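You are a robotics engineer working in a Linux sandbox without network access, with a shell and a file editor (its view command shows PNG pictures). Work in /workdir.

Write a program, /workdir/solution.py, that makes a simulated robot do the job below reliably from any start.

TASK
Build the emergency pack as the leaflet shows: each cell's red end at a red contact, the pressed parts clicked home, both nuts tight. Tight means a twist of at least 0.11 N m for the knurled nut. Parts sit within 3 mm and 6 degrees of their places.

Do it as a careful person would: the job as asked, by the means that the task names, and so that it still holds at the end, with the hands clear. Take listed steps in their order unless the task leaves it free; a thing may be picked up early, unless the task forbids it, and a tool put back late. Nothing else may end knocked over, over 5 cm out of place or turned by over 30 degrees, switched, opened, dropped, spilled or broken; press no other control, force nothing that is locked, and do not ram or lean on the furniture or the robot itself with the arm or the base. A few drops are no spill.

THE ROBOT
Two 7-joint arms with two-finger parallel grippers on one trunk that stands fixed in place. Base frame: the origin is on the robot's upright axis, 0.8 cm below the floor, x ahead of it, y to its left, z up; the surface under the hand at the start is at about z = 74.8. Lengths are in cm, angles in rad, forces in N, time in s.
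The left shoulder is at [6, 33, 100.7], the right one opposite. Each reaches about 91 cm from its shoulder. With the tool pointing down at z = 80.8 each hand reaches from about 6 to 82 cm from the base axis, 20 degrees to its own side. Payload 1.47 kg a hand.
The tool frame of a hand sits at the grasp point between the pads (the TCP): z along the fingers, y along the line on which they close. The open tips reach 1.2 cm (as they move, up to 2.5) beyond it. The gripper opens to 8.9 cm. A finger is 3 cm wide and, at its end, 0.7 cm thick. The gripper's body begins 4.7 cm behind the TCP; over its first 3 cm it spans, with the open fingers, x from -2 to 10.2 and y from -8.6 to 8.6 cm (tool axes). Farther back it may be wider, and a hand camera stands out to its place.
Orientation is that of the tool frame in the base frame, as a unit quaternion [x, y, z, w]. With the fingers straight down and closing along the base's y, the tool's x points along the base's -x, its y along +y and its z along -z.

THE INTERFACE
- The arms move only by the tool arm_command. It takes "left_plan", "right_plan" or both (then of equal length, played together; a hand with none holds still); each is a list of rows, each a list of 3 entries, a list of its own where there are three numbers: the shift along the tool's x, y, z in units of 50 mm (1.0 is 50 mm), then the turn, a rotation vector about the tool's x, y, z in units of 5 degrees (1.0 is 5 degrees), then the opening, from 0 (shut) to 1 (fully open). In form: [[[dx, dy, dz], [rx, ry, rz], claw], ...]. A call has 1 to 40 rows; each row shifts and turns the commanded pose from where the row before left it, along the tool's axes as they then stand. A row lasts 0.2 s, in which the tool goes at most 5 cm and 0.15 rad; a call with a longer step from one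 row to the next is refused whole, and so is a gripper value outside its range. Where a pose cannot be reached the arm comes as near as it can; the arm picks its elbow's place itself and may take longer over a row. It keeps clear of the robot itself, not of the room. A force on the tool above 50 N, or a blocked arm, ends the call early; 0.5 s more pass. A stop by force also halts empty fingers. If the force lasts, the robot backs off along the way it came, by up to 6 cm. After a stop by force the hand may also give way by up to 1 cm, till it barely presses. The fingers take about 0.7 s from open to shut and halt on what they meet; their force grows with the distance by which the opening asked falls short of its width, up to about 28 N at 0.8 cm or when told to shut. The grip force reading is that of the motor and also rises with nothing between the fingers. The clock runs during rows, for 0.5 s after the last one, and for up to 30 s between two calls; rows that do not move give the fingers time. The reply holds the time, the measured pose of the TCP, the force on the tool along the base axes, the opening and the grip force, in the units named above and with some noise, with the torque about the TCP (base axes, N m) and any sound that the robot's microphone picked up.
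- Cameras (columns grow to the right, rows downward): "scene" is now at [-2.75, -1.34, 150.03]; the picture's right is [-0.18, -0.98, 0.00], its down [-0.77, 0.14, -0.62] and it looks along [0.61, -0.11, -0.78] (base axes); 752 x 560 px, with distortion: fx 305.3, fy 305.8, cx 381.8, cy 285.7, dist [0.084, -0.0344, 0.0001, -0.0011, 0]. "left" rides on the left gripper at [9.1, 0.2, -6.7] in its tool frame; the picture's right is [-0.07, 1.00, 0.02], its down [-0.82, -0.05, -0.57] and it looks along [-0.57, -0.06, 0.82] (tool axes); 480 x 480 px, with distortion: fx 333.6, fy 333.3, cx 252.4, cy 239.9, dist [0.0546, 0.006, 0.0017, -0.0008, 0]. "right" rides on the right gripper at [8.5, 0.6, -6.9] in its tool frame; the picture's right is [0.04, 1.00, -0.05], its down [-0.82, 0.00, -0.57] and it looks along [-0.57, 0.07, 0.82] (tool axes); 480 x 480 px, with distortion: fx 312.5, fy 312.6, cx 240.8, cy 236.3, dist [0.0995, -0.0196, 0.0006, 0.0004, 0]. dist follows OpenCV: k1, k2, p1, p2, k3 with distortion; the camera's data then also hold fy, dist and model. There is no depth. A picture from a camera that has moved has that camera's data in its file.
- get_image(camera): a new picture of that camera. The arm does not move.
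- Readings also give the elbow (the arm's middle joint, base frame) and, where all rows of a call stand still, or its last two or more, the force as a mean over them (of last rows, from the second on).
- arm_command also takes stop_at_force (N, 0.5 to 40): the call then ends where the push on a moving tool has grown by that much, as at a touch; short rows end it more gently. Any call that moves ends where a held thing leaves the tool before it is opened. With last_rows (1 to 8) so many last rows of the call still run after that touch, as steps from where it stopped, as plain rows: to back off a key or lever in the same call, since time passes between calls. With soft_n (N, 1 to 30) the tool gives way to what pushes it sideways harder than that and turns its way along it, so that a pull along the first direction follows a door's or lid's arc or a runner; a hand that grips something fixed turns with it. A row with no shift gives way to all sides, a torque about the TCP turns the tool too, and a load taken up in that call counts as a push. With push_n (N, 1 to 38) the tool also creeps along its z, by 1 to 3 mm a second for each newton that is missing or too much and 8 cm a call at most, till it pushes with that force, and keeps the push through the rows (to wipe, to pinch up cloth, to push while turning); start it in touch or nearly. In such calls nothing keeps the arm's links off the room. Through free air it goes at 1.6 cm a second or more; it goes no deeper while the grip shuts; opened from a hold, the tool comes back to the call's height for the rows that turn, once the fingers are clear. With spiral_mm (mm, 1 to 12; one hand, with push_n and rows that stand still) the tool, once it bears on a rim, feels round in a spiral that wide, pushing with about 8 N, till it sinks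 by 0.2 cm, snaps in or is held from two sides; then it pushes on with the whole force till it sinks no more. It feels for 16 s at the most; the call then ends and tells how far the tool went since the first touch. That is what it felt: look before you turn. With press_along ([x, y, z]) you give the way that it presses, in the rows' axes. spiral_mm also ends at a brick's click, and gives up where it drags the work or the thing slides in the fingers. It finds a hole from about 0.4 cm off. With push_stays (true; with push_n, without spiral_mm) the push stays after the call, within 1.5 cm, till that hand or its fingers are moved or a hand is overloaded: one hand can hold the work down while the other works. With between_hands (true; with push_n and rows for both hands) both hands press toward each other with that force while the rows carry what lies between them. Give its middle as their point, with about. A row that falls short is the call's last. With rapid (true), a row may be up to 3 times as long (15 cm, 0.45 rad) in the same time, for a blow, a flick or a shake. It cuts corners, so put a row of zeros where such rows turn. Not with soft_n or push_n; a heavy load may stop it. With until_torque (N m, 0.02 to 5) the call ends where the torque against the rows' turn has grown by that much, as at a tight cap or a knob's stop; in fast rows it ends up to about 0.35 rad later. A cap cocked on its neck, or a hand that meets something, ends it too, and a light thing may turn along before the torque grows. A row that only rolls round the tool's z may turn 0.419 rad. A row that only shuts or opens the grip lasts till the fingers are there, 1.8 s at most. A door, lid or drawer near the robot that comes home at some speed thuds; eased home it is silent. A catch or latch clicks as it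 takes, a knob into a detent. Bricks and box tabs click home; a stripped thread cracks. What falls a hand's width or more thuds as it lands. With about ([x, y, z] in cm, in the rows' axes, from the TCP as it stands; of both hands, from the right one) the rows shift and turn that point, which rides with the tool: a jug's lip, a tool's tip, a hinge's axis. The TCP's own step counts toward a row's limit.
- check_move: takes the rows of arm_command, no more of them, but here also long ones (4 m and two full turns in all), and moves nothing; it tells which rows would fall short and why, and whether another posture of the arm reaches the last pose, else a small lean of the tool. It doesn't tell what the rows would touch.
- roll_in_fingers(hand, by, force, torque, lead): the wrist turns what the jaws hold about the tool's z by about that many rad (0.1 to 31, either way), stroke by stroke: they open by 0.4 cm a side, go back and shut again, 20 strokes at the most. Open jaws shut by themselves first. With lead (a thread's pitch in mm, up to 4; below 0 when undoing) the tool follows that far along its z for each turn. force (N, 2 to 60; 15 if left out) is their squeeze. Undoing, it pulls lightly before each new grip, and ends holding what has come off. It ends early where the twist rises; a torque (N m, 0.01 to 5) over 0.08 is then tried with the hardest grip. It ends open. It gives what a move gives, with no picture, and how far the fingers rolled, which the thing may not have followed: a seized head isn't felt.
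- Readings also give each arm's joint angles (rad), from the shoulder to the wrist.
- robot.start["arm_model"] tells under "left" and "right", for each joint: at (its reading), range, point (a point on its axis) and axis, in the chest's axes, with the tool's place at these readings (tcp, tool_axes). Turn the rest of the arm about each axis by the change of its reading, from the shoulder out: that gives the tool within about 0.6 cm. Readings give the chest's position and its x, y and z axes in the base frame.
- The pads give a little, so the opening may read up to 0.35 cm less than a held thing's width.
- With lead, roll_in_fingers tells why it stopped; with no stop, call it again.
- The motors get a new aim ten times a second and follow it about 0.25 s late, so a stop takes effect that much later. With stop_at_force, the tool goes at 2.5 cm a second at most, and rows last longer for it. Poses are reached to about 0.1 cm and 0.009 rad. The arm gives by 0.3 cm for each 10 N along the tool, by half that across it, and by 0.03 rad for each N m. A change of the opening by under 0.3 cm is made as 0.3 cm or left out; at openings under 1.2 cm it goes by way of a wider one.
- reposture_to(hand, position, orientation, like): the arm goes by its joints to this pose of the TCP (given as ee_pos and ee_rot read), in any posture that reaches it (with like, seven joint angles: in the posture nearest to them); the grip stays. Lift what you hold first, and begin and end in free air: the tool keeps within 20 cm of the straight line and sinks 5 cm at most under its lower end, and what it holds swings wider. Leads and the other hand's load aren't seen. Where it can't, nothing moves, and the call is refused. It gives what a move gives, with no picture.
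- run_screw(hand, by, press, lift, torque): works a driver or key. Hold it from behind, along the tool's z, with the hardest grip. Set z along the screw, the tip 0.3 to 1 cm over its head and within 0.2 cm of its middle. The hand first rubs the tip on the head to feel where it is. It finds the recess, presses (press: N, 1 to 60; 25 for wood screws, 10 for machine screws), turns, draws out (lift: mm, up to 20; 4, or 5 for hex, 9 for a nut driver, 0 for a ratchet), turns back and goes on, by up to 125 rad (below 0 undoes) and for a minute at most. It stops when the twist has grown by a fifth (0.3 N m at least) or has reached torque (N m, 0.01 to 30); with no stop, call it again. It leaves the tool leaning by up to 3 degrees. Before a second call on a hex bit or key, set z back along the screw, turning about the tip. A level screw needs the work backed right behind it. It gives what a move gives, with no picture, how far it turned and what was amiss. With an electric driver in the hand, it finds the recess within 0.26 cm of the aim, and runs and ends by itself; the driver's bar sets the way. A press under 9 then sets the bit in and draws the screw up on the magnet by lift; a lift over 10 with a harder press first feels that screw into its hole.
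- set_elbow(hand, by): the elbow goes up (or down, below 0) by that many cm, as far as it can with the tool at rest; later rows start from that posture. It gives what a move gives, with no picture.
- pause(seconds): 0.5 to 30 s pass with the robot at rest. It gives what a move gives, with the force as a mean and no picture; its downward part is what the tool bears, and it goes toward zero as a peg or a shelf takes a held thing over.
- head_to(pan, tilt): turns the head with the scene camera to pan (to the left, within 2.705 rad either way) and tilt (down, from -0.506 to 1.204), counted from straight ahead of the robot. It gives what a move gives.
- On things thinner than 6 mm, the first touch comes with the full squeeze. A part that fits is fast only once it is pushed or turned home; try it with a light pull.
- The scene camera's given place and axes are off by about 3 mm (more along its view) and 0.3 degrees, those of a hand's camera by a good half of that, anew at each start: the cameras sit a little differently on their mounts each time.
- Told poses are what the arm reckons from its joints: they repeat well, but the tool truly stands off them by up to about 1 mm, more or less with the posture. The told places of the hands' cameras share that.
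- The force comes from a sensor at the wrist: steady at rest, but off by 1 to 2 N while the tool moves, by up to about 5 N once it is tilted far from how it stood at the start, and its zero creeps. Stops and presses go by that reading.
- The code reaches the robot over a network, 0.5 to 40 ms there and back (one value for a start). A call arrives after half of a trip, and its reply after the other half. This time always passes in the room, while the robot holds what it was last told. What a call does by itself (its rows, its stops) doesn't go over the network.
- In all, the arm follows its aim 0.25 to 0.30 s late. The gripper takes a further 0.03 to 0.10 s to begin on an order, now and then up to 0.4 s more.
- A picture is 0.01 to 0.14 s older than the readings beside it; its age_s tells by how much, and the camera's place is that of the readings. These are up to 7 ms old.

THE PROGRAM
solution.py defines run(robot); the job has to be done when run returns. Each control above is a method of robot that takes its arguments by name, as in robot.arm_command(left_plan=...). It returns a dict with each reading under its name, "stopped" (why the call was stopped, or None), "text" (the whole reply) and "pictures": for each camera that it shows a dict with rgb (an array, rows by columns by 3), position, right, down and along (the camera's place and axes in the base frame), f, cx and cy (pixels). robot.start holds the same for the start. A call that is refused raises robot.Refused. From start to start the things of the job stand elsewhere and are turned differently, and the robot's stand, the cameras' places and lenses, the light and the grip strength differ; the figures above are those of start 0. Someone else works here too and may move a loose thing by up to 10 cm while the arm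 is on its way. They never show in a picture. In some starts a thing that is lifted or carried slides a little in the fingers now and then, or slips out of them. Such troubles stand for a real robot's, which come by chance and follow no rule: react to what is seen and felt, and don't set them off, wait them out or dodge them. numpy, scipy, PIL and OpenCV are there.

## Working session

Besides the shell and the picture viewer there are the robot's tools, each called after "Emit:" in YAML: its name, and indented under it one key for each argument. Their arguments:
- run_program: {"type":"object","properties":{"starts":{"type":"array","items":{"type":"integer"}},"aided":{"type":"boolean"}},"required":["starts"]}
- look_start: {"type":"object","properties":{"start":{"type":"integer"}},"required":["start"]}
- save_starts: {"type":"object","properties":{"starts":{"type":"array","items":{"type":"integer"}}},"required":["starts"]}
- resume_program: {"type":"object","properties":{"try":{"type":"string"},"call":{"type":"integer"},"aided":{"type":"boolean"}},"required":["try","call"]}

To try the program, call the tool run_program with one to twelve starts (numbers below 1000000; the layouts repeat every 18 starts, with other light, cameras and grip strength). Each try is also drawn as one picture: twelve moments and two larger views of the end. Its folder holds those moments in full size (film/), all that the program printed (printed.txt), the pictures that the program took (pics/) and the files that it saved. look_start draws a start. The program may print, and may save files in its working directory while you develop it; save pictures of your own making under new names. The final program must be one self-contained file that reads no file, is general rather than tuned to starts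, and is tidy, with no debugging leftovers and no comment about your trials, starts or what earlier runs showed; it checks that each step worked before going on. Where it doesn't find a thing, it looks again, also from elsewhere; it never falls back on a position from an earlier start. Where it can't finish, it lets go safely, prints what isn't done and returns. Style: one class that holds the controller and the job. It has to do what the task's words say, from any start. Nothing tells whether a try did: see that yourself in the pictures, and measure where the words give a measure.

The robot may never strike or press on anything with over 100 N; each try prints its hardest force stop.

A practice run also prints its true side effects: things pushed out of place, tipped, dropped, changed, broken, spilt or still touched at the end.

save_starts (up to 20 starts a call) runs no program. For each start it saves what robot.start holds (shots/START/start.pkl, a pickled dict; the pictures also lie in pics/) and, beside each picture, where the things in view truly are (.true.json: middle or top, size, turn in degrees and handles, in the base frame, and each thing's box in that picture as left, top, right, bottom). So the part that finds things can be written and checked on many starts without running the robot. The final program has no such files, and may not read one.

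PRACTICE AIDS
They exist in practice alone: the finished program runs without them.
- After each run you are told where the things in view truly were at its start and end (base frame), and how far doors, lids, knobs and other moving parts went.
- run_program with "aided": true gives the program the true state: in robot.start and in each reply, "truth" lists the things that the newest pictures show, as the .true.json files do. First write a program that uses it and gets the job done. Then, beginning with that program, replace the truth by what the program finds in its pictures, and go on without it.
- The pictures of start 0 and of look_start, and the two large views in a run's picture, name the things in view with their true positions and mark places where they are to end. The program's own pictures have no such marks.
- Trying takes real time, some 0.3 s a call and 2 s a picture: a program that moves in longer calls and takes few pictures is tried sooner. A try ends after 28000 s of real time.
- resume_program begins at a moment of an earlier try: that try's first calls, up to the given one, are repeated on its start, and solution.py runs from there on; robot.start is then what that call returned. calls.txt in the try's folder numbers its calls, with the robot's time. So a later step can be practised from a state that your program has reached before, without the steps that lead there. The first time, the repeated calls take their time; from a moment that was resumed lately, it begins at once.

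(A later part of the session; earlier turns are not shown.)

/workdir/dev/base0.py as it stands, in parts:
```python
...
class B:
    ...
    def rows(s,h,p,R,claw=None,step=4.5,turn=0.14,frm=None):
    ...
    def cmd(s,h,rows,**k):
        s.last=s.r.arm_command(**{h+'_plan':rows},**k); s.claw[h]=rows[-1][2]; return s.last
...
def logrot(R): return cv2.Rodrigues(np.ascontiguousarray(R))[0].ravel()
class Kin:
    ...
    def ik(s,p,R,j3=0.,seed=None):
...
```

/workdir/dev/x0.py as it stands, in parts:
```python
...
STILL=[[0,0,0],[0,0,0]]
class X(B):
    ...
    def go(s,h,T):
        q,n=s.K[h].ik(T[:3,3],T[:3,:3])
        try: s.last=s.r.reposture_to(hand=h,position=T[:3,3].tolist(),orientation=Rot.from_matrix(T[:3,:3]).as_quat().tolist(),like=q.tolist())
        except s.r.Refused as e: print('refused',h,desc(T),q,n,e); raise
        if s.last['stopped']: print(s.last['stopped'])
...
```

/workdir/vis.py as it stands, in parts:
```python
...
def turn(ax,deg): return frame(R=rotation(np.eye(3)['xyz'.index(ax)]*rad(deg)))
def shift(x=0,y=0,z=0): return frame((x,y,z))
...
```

View /workdir/v/a.png

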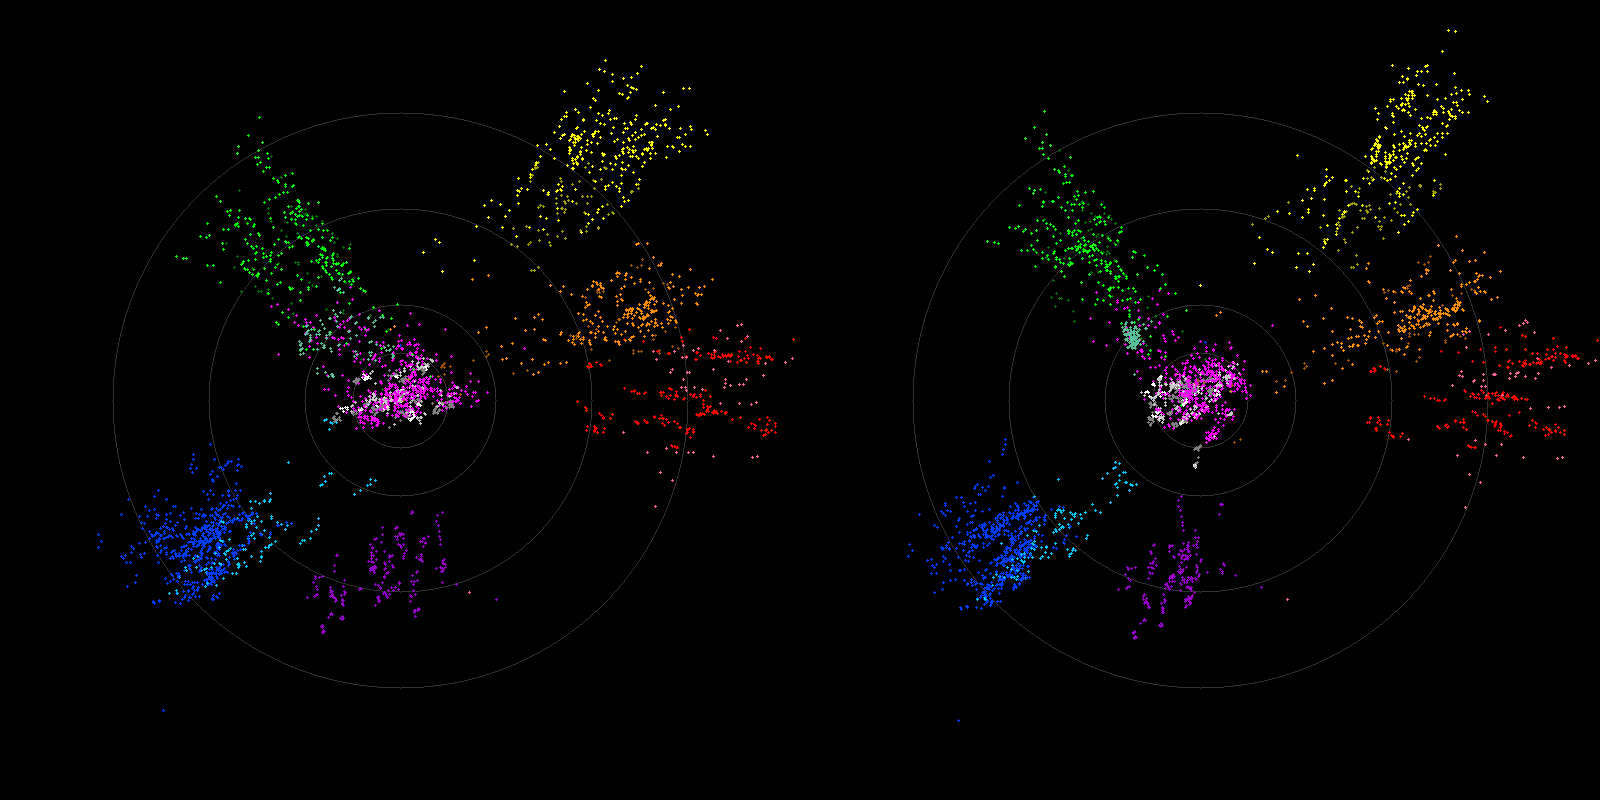

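View /workdir/v/b.png

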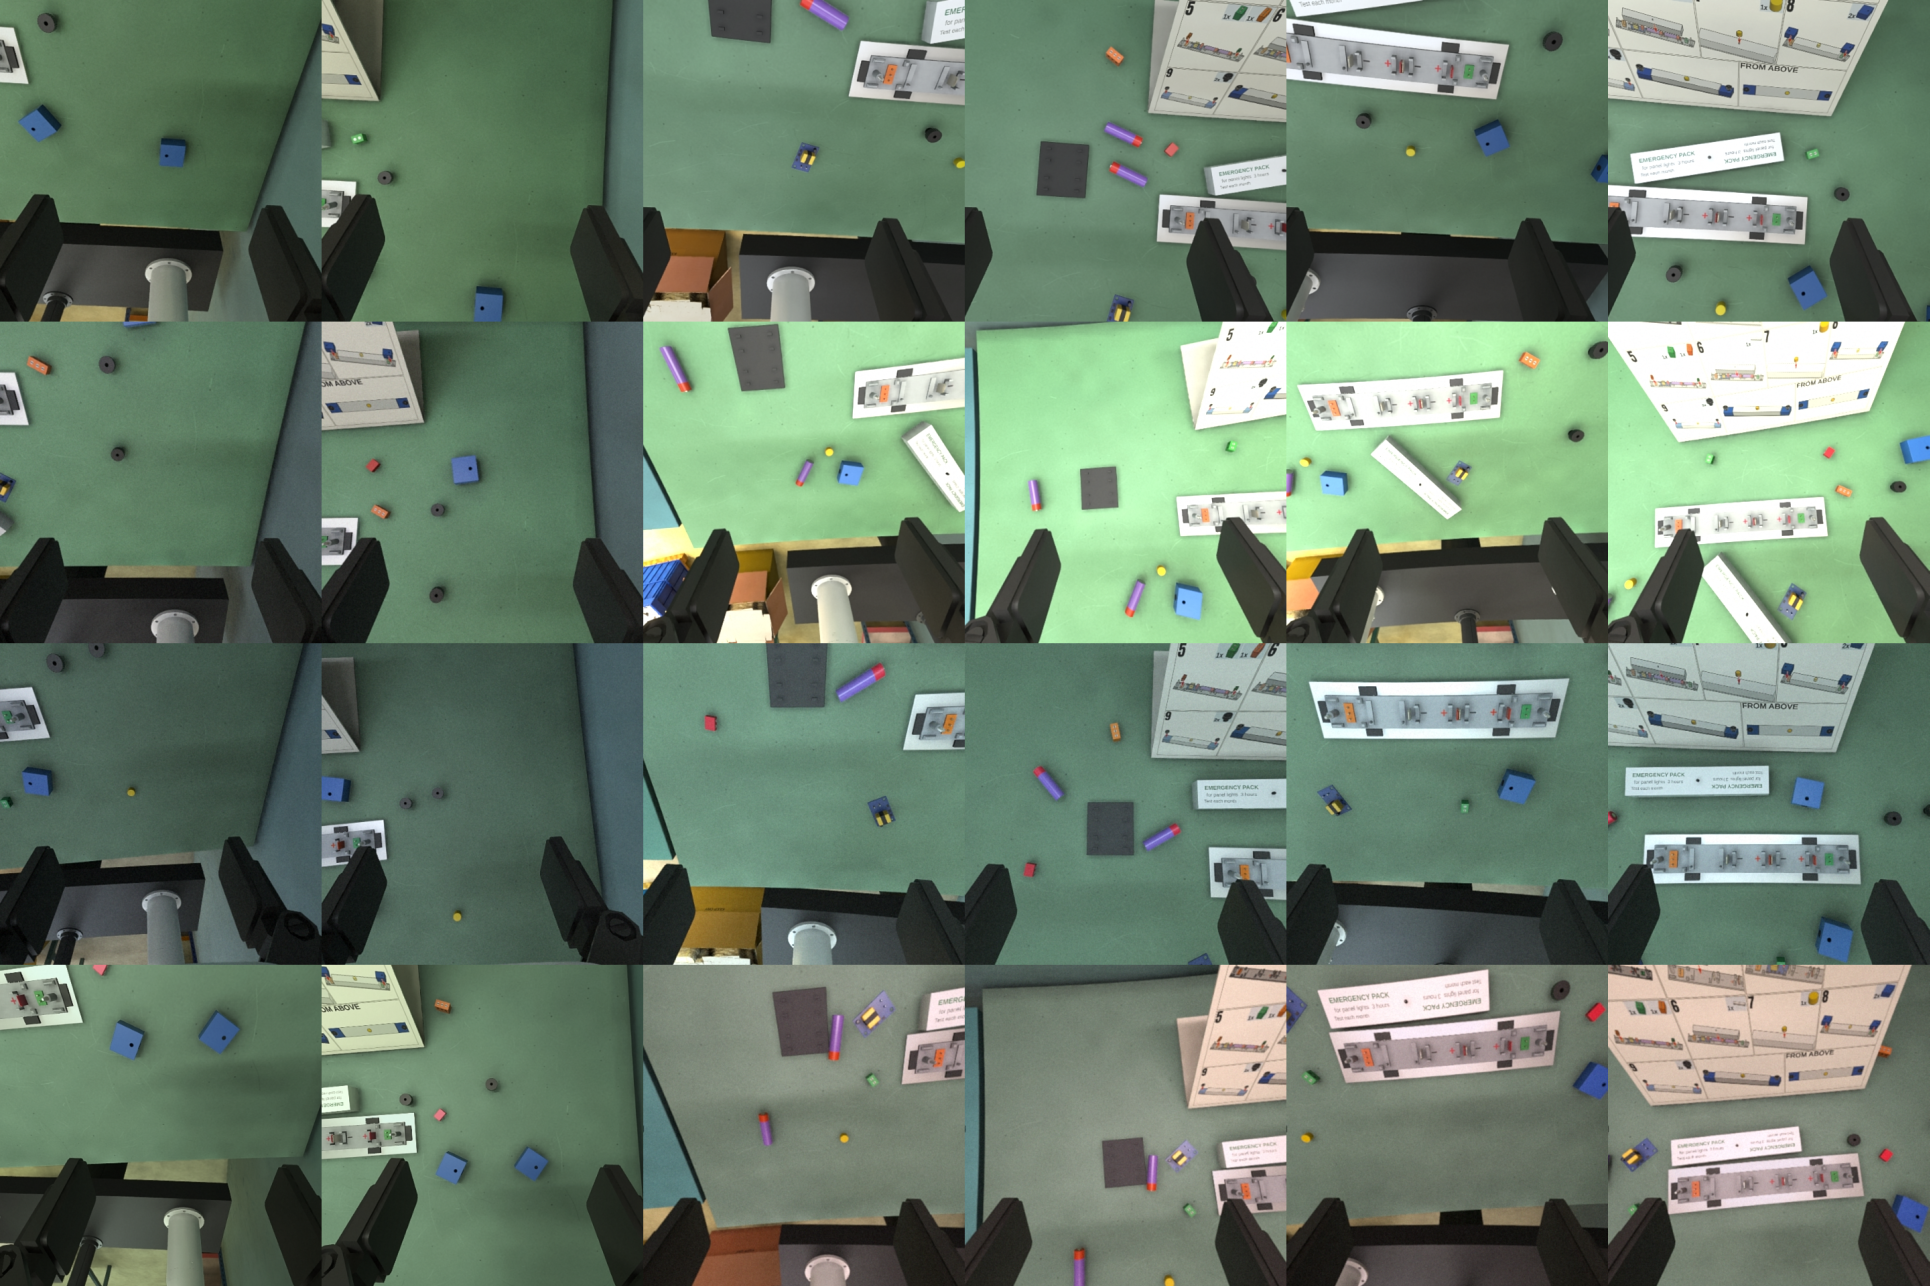

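```bash
cd /workdir && cat > dev/e10.py <<'E'
def run(robot):
    b=X(robot,7); R,L='right','left'; np.set_printoptions(suppress=True,precision=2,linewidth=150)
    b.go(L,shift(45,33,104)@turn('z',90)@D)
    def err(A,n):
        T=b.T(R); print(n,(T[:3,3]-A[:3,3]).round(2),np.degrees(logrot(T[:3,:3]@A[:3,:3].T)).round(2),np.round(b.last['right_joint angles'],2),b.last['t'])
    for x,y in ((58,-10),(66,3)):
        A=shift(x,y,92 if x<60 else 88)@turn('z',90)@D; b.go(R,A); err(A,'go')
        for d,st,yaw in (((0,0,0),1,0),((0,0,-2),1,0),((0,0,-.5),.1,0),((0,0,-.5),.1,0),((.04,0,0),1,0),((.04,0,0),1,0),((.04,0,0),1,0),((0,.05,-.5),.1,0),((0,0,1),1,0),((0,0,-1),.2,0),((-10,0,3),2,60),((10,0,0),2,-60),((0,0,-2),1,0),((0,-10,2),4,0),((0,10,0),4,0),((0,0,0),1,0),((0,0,-2),1,0)):
            N=shift(*d)@A@turn('z',yaw); b.cmd(R,b.rows(R,N[:3,3],N[:3,:3],None,st,frm=(A[:3,3],A[:3,:3]))+[STILL+[1]]); A=N; err(A,f'{d} {st}')
    for x,y,az,lean,yaw in ((50,-33,0,0,180),(60,-33,0,45,180),(80,-25,30,45,180),(50,-5,30,45,180),(50,-5,60,45,180),(50,-5,0,0,90)):
        A=shift(x,y,90)@turn('z',az)@turn('y',-lean)@turn('z',yaw)@D; print(b.K[R].ik(A[:3,3],A[:3,:3])); b.go(R,A); err(A,'go')
    for x,y,az,lean,yaw in ((50,-33,0,0,180),(60,-33,0,45,180),(80,-25,30,45,180),(50,-5,30,45,180),(50,-5,60,45,180),(50,-5,0,0,90)):
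        N=shift(x,y,90)@turn('z',az)@turn('y',-lean)@turn('z',yaw)@D; b.cmd(R,b.rows(R,N[:3,3],N[:3,:3],None,2.5,frm=(A[:3,3],A[:3,:3]))+[STILL+[1]]); A=N; err(A,'rows')
E
cat dev/x0.py dev/e10.py > solution.py
```

```text
(no output)
```

Emit:
run_program:
  starts: [7]
  aided: true

```text
start 7: the program ran to its end; ended at 92 s after 49 calls; force stops 0; side effects: none; picture: runs/014_start7/film.png
truly, at the start (base frame, cm): end cover middle [56.3, 33.6, 76.0], turned -51.0 degrees; end cover middle [62.8, -36.3, 76.0], turned -118.0 degrees; charger board middle [73.2, -29.6, 75.6], turned 33.0 degrees; plug-in fuse middle [42.2, -31.0, 75.3], turned -62.0 degrees; battery cell middle [53.2, 20.6, 75.7], turned 46.0 degrees; battery cell middle [68.5, 32.9, 76.2], turned 92.0 degrees; mains terminal middle [73.6, -17.8, 75.6], turned -1.0 degrees; lamp terminal middle [43.1, 16.9, 75.6], turned 117.0 degrees; long hood middle [70.4, 9.0, 76.7], turned 93.0 degrees; test button middle [43.9, -15.5, 75.4], turned 167.0 degrees; knurled nut middle [69.5, 24.2, 75.9], turned -125.0 degrees; knurled nut middle [71.4, -9.6, 75.9], turned 55.0 degrees; pack chassis middle [60.6, -2.0, 77.4], turned -88.0 degrees
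truly, at the end (base frame, cm): end cover middle [56.3, 33.6, 76.0], turned -51.0 degrees; end cover middle [62.8, -36.3, 76.0], turned -118.0 degrees; charger board middle [73.2, -29.6, 75.6], turned 33.0 degrees; plug-in fuse middle [42.2, -31.0, 75.3], turned -62.0 degrees; battery cell middle [53.2, 20.6, 75.7], turned 46.0 degrees; battery cell middle [68.5, 32.9, 76.2], turned 92.0 degrees; lamp terminal middle [43.1, 16.9, 75.6], turned 117.0 degrees; long hood middle [70.4, 9.0, 76.7], turned 93.0 degrees; test button middle [43.9, -15.5, 75.4], turned 167.0 degrees; knurled nut middle [69.5, 24.2, 75.9], turned -125.0 degrees; pack chassis middle [60.6, -2.0, 77.4], turned -88.0 degrees; leaflet middle [90.3, -6.6, 88.1], turned -78.0 degrees
84  0.01  1.3   2.11] 44.5
(0, 0, -1) 0.2 [ 0.01 -0.03 -0.01] [-0.16  0.16 -0.16] [ 0.55  1.01 -0.02  0.86  0.02  1.28  2.11] 46.3
(-10, 0, 3) 2 [-0.04  0.    0.02] [ 0.28 -0.16  0.13] [ 0.98  0.63 -0.48  1.5   0.31  1.08  3.06] 48.6
(10, 0, 0) 2 [-0.02 -0.03 -0.03] [ 0.08  0.24 -0.16] [ 0.64  1.   -0.25  0.8   0.22  1.36  2.04] 51.1
(0, 0, -2) 1 [-0.01 -0.02 -0.02] [ 0.08  0.24 -0.16] [ 0.65  1.01 -0.25  0.85  0.22  1.31  2.03] 52.2
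(0, -10, 2) 4 [-0.01 -0.02 -0.01] [ 0.24 -0.08 -0.08] [ 0.59  0.75 -0.28  1.26  0.21  1.16  1.87] 53.5
(0, 10, 0) 4 [0.01 0.01 0.05] [ 0.08 -0.08 -0.08] [ 0.65  1.   -0.24  0.81  0.21  1.35  2.04] 55.0
(0, 0, 0) 1 [-0.02  0.05  0.  ] [ 0.08 -0.08 -0.08] [ 0.65  1.   -0.24  0.81  0.21  1.35  2.04] 55.9
(0, 0, -2) 1 [ 0.01  0.02 -0.02] [ 0.08 -0.08 -0.08] [ 0.65  1.   -0.24  0.86  0.21  1.3   2.03] 57.1
(array([ 0.  , -0.01,  0.  ,  2.26,  0.  ,  0.89,  0.  ]), np.float64(2.487072923272379e-05))
go [-0.02 -0.02 -0.01] [ 0.    0.   -0.11] [ 0.12 -0.02 -0.12  2.26 -0.    0.89  0.  ] 60.0
(array([ 0.  ,  0.12,  0.  ,  2.55,  0.  , -0.32, -0.  ]), np.float64(0.00022217426907826705))
go [-0.02 -0.06  0.03] [ 0.04 -0.13 -0.11] [-0.02  0.12  0.02  2.55  0.01 -0.32 -0.01] 62.1
(array([ 0.09,  0.67,  0.  ,  1.55,  1.03,  0.35, -1.32]), np.float64(4.458580700471107e-05))
go [-0.02 -0.02  0.03] [-0.06 -0.03 -0.18] [ 0.07  0.66  0.02  1.56  1.    0.34 -1.3 ] 64.3
(array([ 0.64,  0.08,  0.  ,  2.61,  0.25, -0.34, -0.15]), np.float64(0.0007901510238821432))
go [-0.04  0.01 -0.04] [-0.02  0.09 -0.02] [ 0.44  0.08  0.21  2.6   0.33 -0.34 -0.22] 66.5
(array([ 0.54,  0.04,  0.  ,  2.37,  1.55,  0.35, -1.92]), np.float64(1.534268068149827e-05))
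go [0.08 0.02 0.07] [-0.22  0.09 -0.06] [ 0.45  0.04  0.1   2.37  1.54  0.34 -1.91] 69.1
(array([0.57, 0.24, 0.  , 1.94, 0.  , 0.96, 2.14]), np.float64(6.0592969283555076e-05))
go [ 0.06  0.02 -0.02] [0.08 0.08 0.  ] [ 0.57  0.24 -0.01  1.94  0.    0.96  2.13] 74.3
rows [0.02 0.   0.  ] [ 0.34 -0.11 -0.11] [ 0.2  -0.02 -0.2   2.26  0.    0.89 -0.  ] 77.4
rows [0.04 0.03 0.04] [ 0.11 -0.13  0.04] [-0.11  0.12  0.13  2.55  0.07 -0.32 -0.07] 79.3
rows [-0.03  0.02  0.04] [-0.06 -0.03 -0.18] [-0.58  0.86  0.79  1.62 -0.45  0.19 -0.3 ] 81.9
rows [ 0.03 -0.01 -0.06] [ 0.05  0.   -0.14] [ 0.38  0.09  0.28  2.6   0.35 -0.34 -0.25] 85.6
rows [ 0.07 -0.08  0.04] [0.04 0.07 0.05] [-1.01  0.73  1.34  2.4  -1.28  0.08  0.27] 87.4
rows [0.09 0.02 0.04] [-0.08  0.08 -0.16] [-0.3   0.4   0.96  1.92 -0.38  1.02  2.4 ] 91.9
```

```bash
cd /workdir && head -40 runs/014_start7/printed.txt | sed -E 's/ +/ /g'
```

```text
go [ 0.03 -0.01 0.06] [ 0.08 -0.24 0.08] [ 0.43 0.36 -0.01 1.7 0. 1.07 1.98] 7.9
(0, 0, 0) 1 [ 0.01 -0.02 0.06] [ 0.08 -0.24 0.16] [ 0.43 0.36 -0.01 1.7 0. 1.07 1.98] 8.9
(0, 0, -2) 1 [-0.02 0.01 -0.01] [ 0.08 -0.24 0.16] [ 0.43 0.39 -0.01 1.73 0. 1.02 1.98] 10.0
(0, 0, -0.5) 0.1 [0.01 0. 0.03] [ 0.08 -0.24 0.16] [ 0.43 0.39 -0.01 1.74 0.01 1.01 1.98] 11.7
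(0, 0, -0.5) 0.1 [ 0.01 -0.01 -0.03] [ 0.08 -0.24 0.16] [ 0.43 0.4 -0.01 1.74 0.01 1. 1.98] 13.4
(0.04, 0, 0) 1 [-0.02 -0.01 0. ] [ 0.08 -0.24 0.16] [ 0.43 0.4 -0.01 1.74 0.01 1. 1.98] 14.3
(0.04, 0, 0) 1 [-0.06 -0.01 -0.01] [ 0.08 -0.24 0.16] [ 0.43 0.4 -0.01 1.74 0.01 1. 1.98] 15.3
(0.04, 0, 0) 1 [0. 0. 0.] [ 0.08 -0.24 0.16] [ 0.43 0.4 -0.01 1.74 0.01 1. 1.98] 16.2
(0, 0.05, -0.5) 0.1 [-0.02 -0.01 0. ] [ 0.08 -0.24 0.16] [ 0.43 0.41 -0.01 1.75 0.01 0.98 1.98] 18.1
(0, 0, 1) 1 [-0.06 -0.03 0.03] [ 0.08 -0.24 0.16] [ 0.43 0.39 -0.01 1.74 0.01 1.01 1.98] 19.0
(0, 0, -1) 0.2 [-0.02 -0.01 0.07] [ 0.08 -0.24 0.16] [ 0.43 0.41 -0.01 1.74 0.01 0.99 1.98] 20.8
(-10, 0, 3) 2 [0.01 0.01 0.09] [ 0.06 -0.22 0.13] [ 1.12 0.11 -0.63 2.09 0.08 0.96 3.06] 23.3
(10, 0, 0) 2 [-0.01 0. -0.03] [0. 0. 0.] [ 0.82 0.42 -0.48 1.7 0.21 1.08 1.85] 25.6
(0, 0, -2) 1 [-0.02 -0.04 0. ] [0. 0. 0.] [ 0.81 0.44 -0.47 1.73 0.22 1.03 1.84] 26.7
(0, -10, 2) 4 [-0.03 -0.02 -0.01] [0. 0. 0.] [ 0.72 0.31 -0.52 1.85 0.18 1.03 1.69] 28.2
(0, 10, 0) 4 [-0.03 0.06 -0.03] [0. 0. 0.] [ 0.8 0.41 -0.45 1.7 0.2 1.08 1.86] 29.7
(0, 0, 0) 1 [-0.03 0.02 -0.02] [0. 0. 0.] [ 0.8 0.41 -0.45 1.7 0.2 1.08 1.86] 30.6
(0, 0, -2) 1 [-0.03 -0.07 -0.01] [0. 0. 0.] [ 0.83 0.44 -0.48 1.73 0.23 1.03 1.83] 31.7
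go [ 0.04 -0.03 0.02] [-0.16 0.16 -0.16] [ 0.55 0.99 -0.01 0.79 0.01 1.36 2.11] 33.5
(0, 0, 0) 1 [ 0.02 -0.02 0.02] [-0.08 0.24 -0.16] [ 0.55 0.99 -0.01 0.8 0.01 1.36 2.11] 34.4
(0, 0, -2) 1 [-0.01 -0.02 0. ] [-0.16 0.16 -0.16] [ 0.55 0.99 -0.02 0.85 0.01 1.3 2.11] 35.5
(0, 0, -0.5) 0.1 [ 0. -0.02 0. ] [-0.08 0.24 -0.16] [ 0.55 0.99 -0.02 0.86 0.01 1.29 2.11] 37.2
(0, 0, -0.5) 0.1 [-0.02 -0.01 0. ] [-0.16 0.16 -0.16] [ 0.55 1. -0.02 0.87 0.01 1.28 2.11] 38.9
(0.04, 0, 0) 1 [-0.05 -0.01 0.02] [-0.08 0.24 -0.16] [ 0.55 1. -0.02 0.87 0.01 1.28 2.11] 39.9
(0.04, 0, 0) 1 [ 0.03 -0.01 0.02] [-0.08 0.24 -0.16] [ 0.55 1. -0.02 0.86 0.01 1.28 2.11] 40.8
(0.04, 0, 0) 1 [-0.02 -0.01 0.03] [-0.08 0.24 -0.16] [ 0.55 1. -0.02 0.86 0.01 1.28 2.11] 41.7
(0, 0.05, -0.5) 0.1 [-0.02 -0.05 0.02] [-0.16 0.16 -0.16] [ 0.55 1. -0.02 0.87 0.01 1.27 2.11] 43.6
(0, 0, 1) 1 [-0.03 0.05 0.05] [-0.16 0.16 -0.16] [ 0.55 1. -0.02 0.84 0.01 1.3 2.11] 44.5
(0, 0, -1) 0.2 [ 0.01 -0.03 -0.01] [-0.16 0.16 -0.16] [ 0.55 1.01 -0.02 0.86 0.02 1.28 2.11] 46.3
(-10, 0, 3) 2 [-0.04 0. 0.02] [ 0.28 -0.16 0.13] [ 0.98 0.63 -0.48 1.5 0.31 1.08 3.06] 48.6
(10, 0, 0) 2 [-0.02 -0.03 -0.03] [ 0.08 0.24 -0.16] [ 0.64 1. -0.25 0.8 0.22 1.36 2.04] 51.1
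(0, 0, -2) 1 [-0.01 -0.02 -0.02] [ 0.08 0.24 -0.16] [ 0.65 1.01 -0.25 0.85 0.22 1.31 2.03] 52.2
(0, -10, 2) 4 [-0.01 -0.02 -0.01] [ 0.24 -0.08 -0.08] [ 0.59 0.75 -0.28 1.26 0.21 1.16 1.87] 53.5
(0, 10, 0) 4 [0.01 0.01 0.05] [ 0.08 -0.08 -0.08] [ 0.65 1. -0.24 0.81 0.21 1.35 2.04] 55.0
(0, 0, 0) 1 [-0.02 0.05 0. ] [ 0.08 -0.08 -0.08] [ 0.65 1. -0.24 0.81 0.21 1.35 2.04] 55.9
(0, 0, -2) 1 [ 0.01 0.02 -0.02] [ 0.08 -0.08 -0.08] [ 0.65 1. -0.24 0.86 0.21 1.3 2.03] 57.1
(array([ 0. , -0.01, 0. , 2.26, 0. , 0.89, 0. ]), np.float64(2.487072923272379e-05))
go [-0.02 -0.02 -0.01] [ 0. 0. -0.11] [ 0.12 -0.02 -0.12 2.26 -0. 0.89 0. ] 60.0
(array([ 0. , 0.12, 0. , 2.55, 0. , -0.32, -0. ]), np.float64(0.00022217426907826705))
go [-0.02 -0.06 0.03] [ 0.04 -0.13 -0.11] [-0.02 0.12 0.02 2.55 0.01 -0.32 -0.01] 62.1
```

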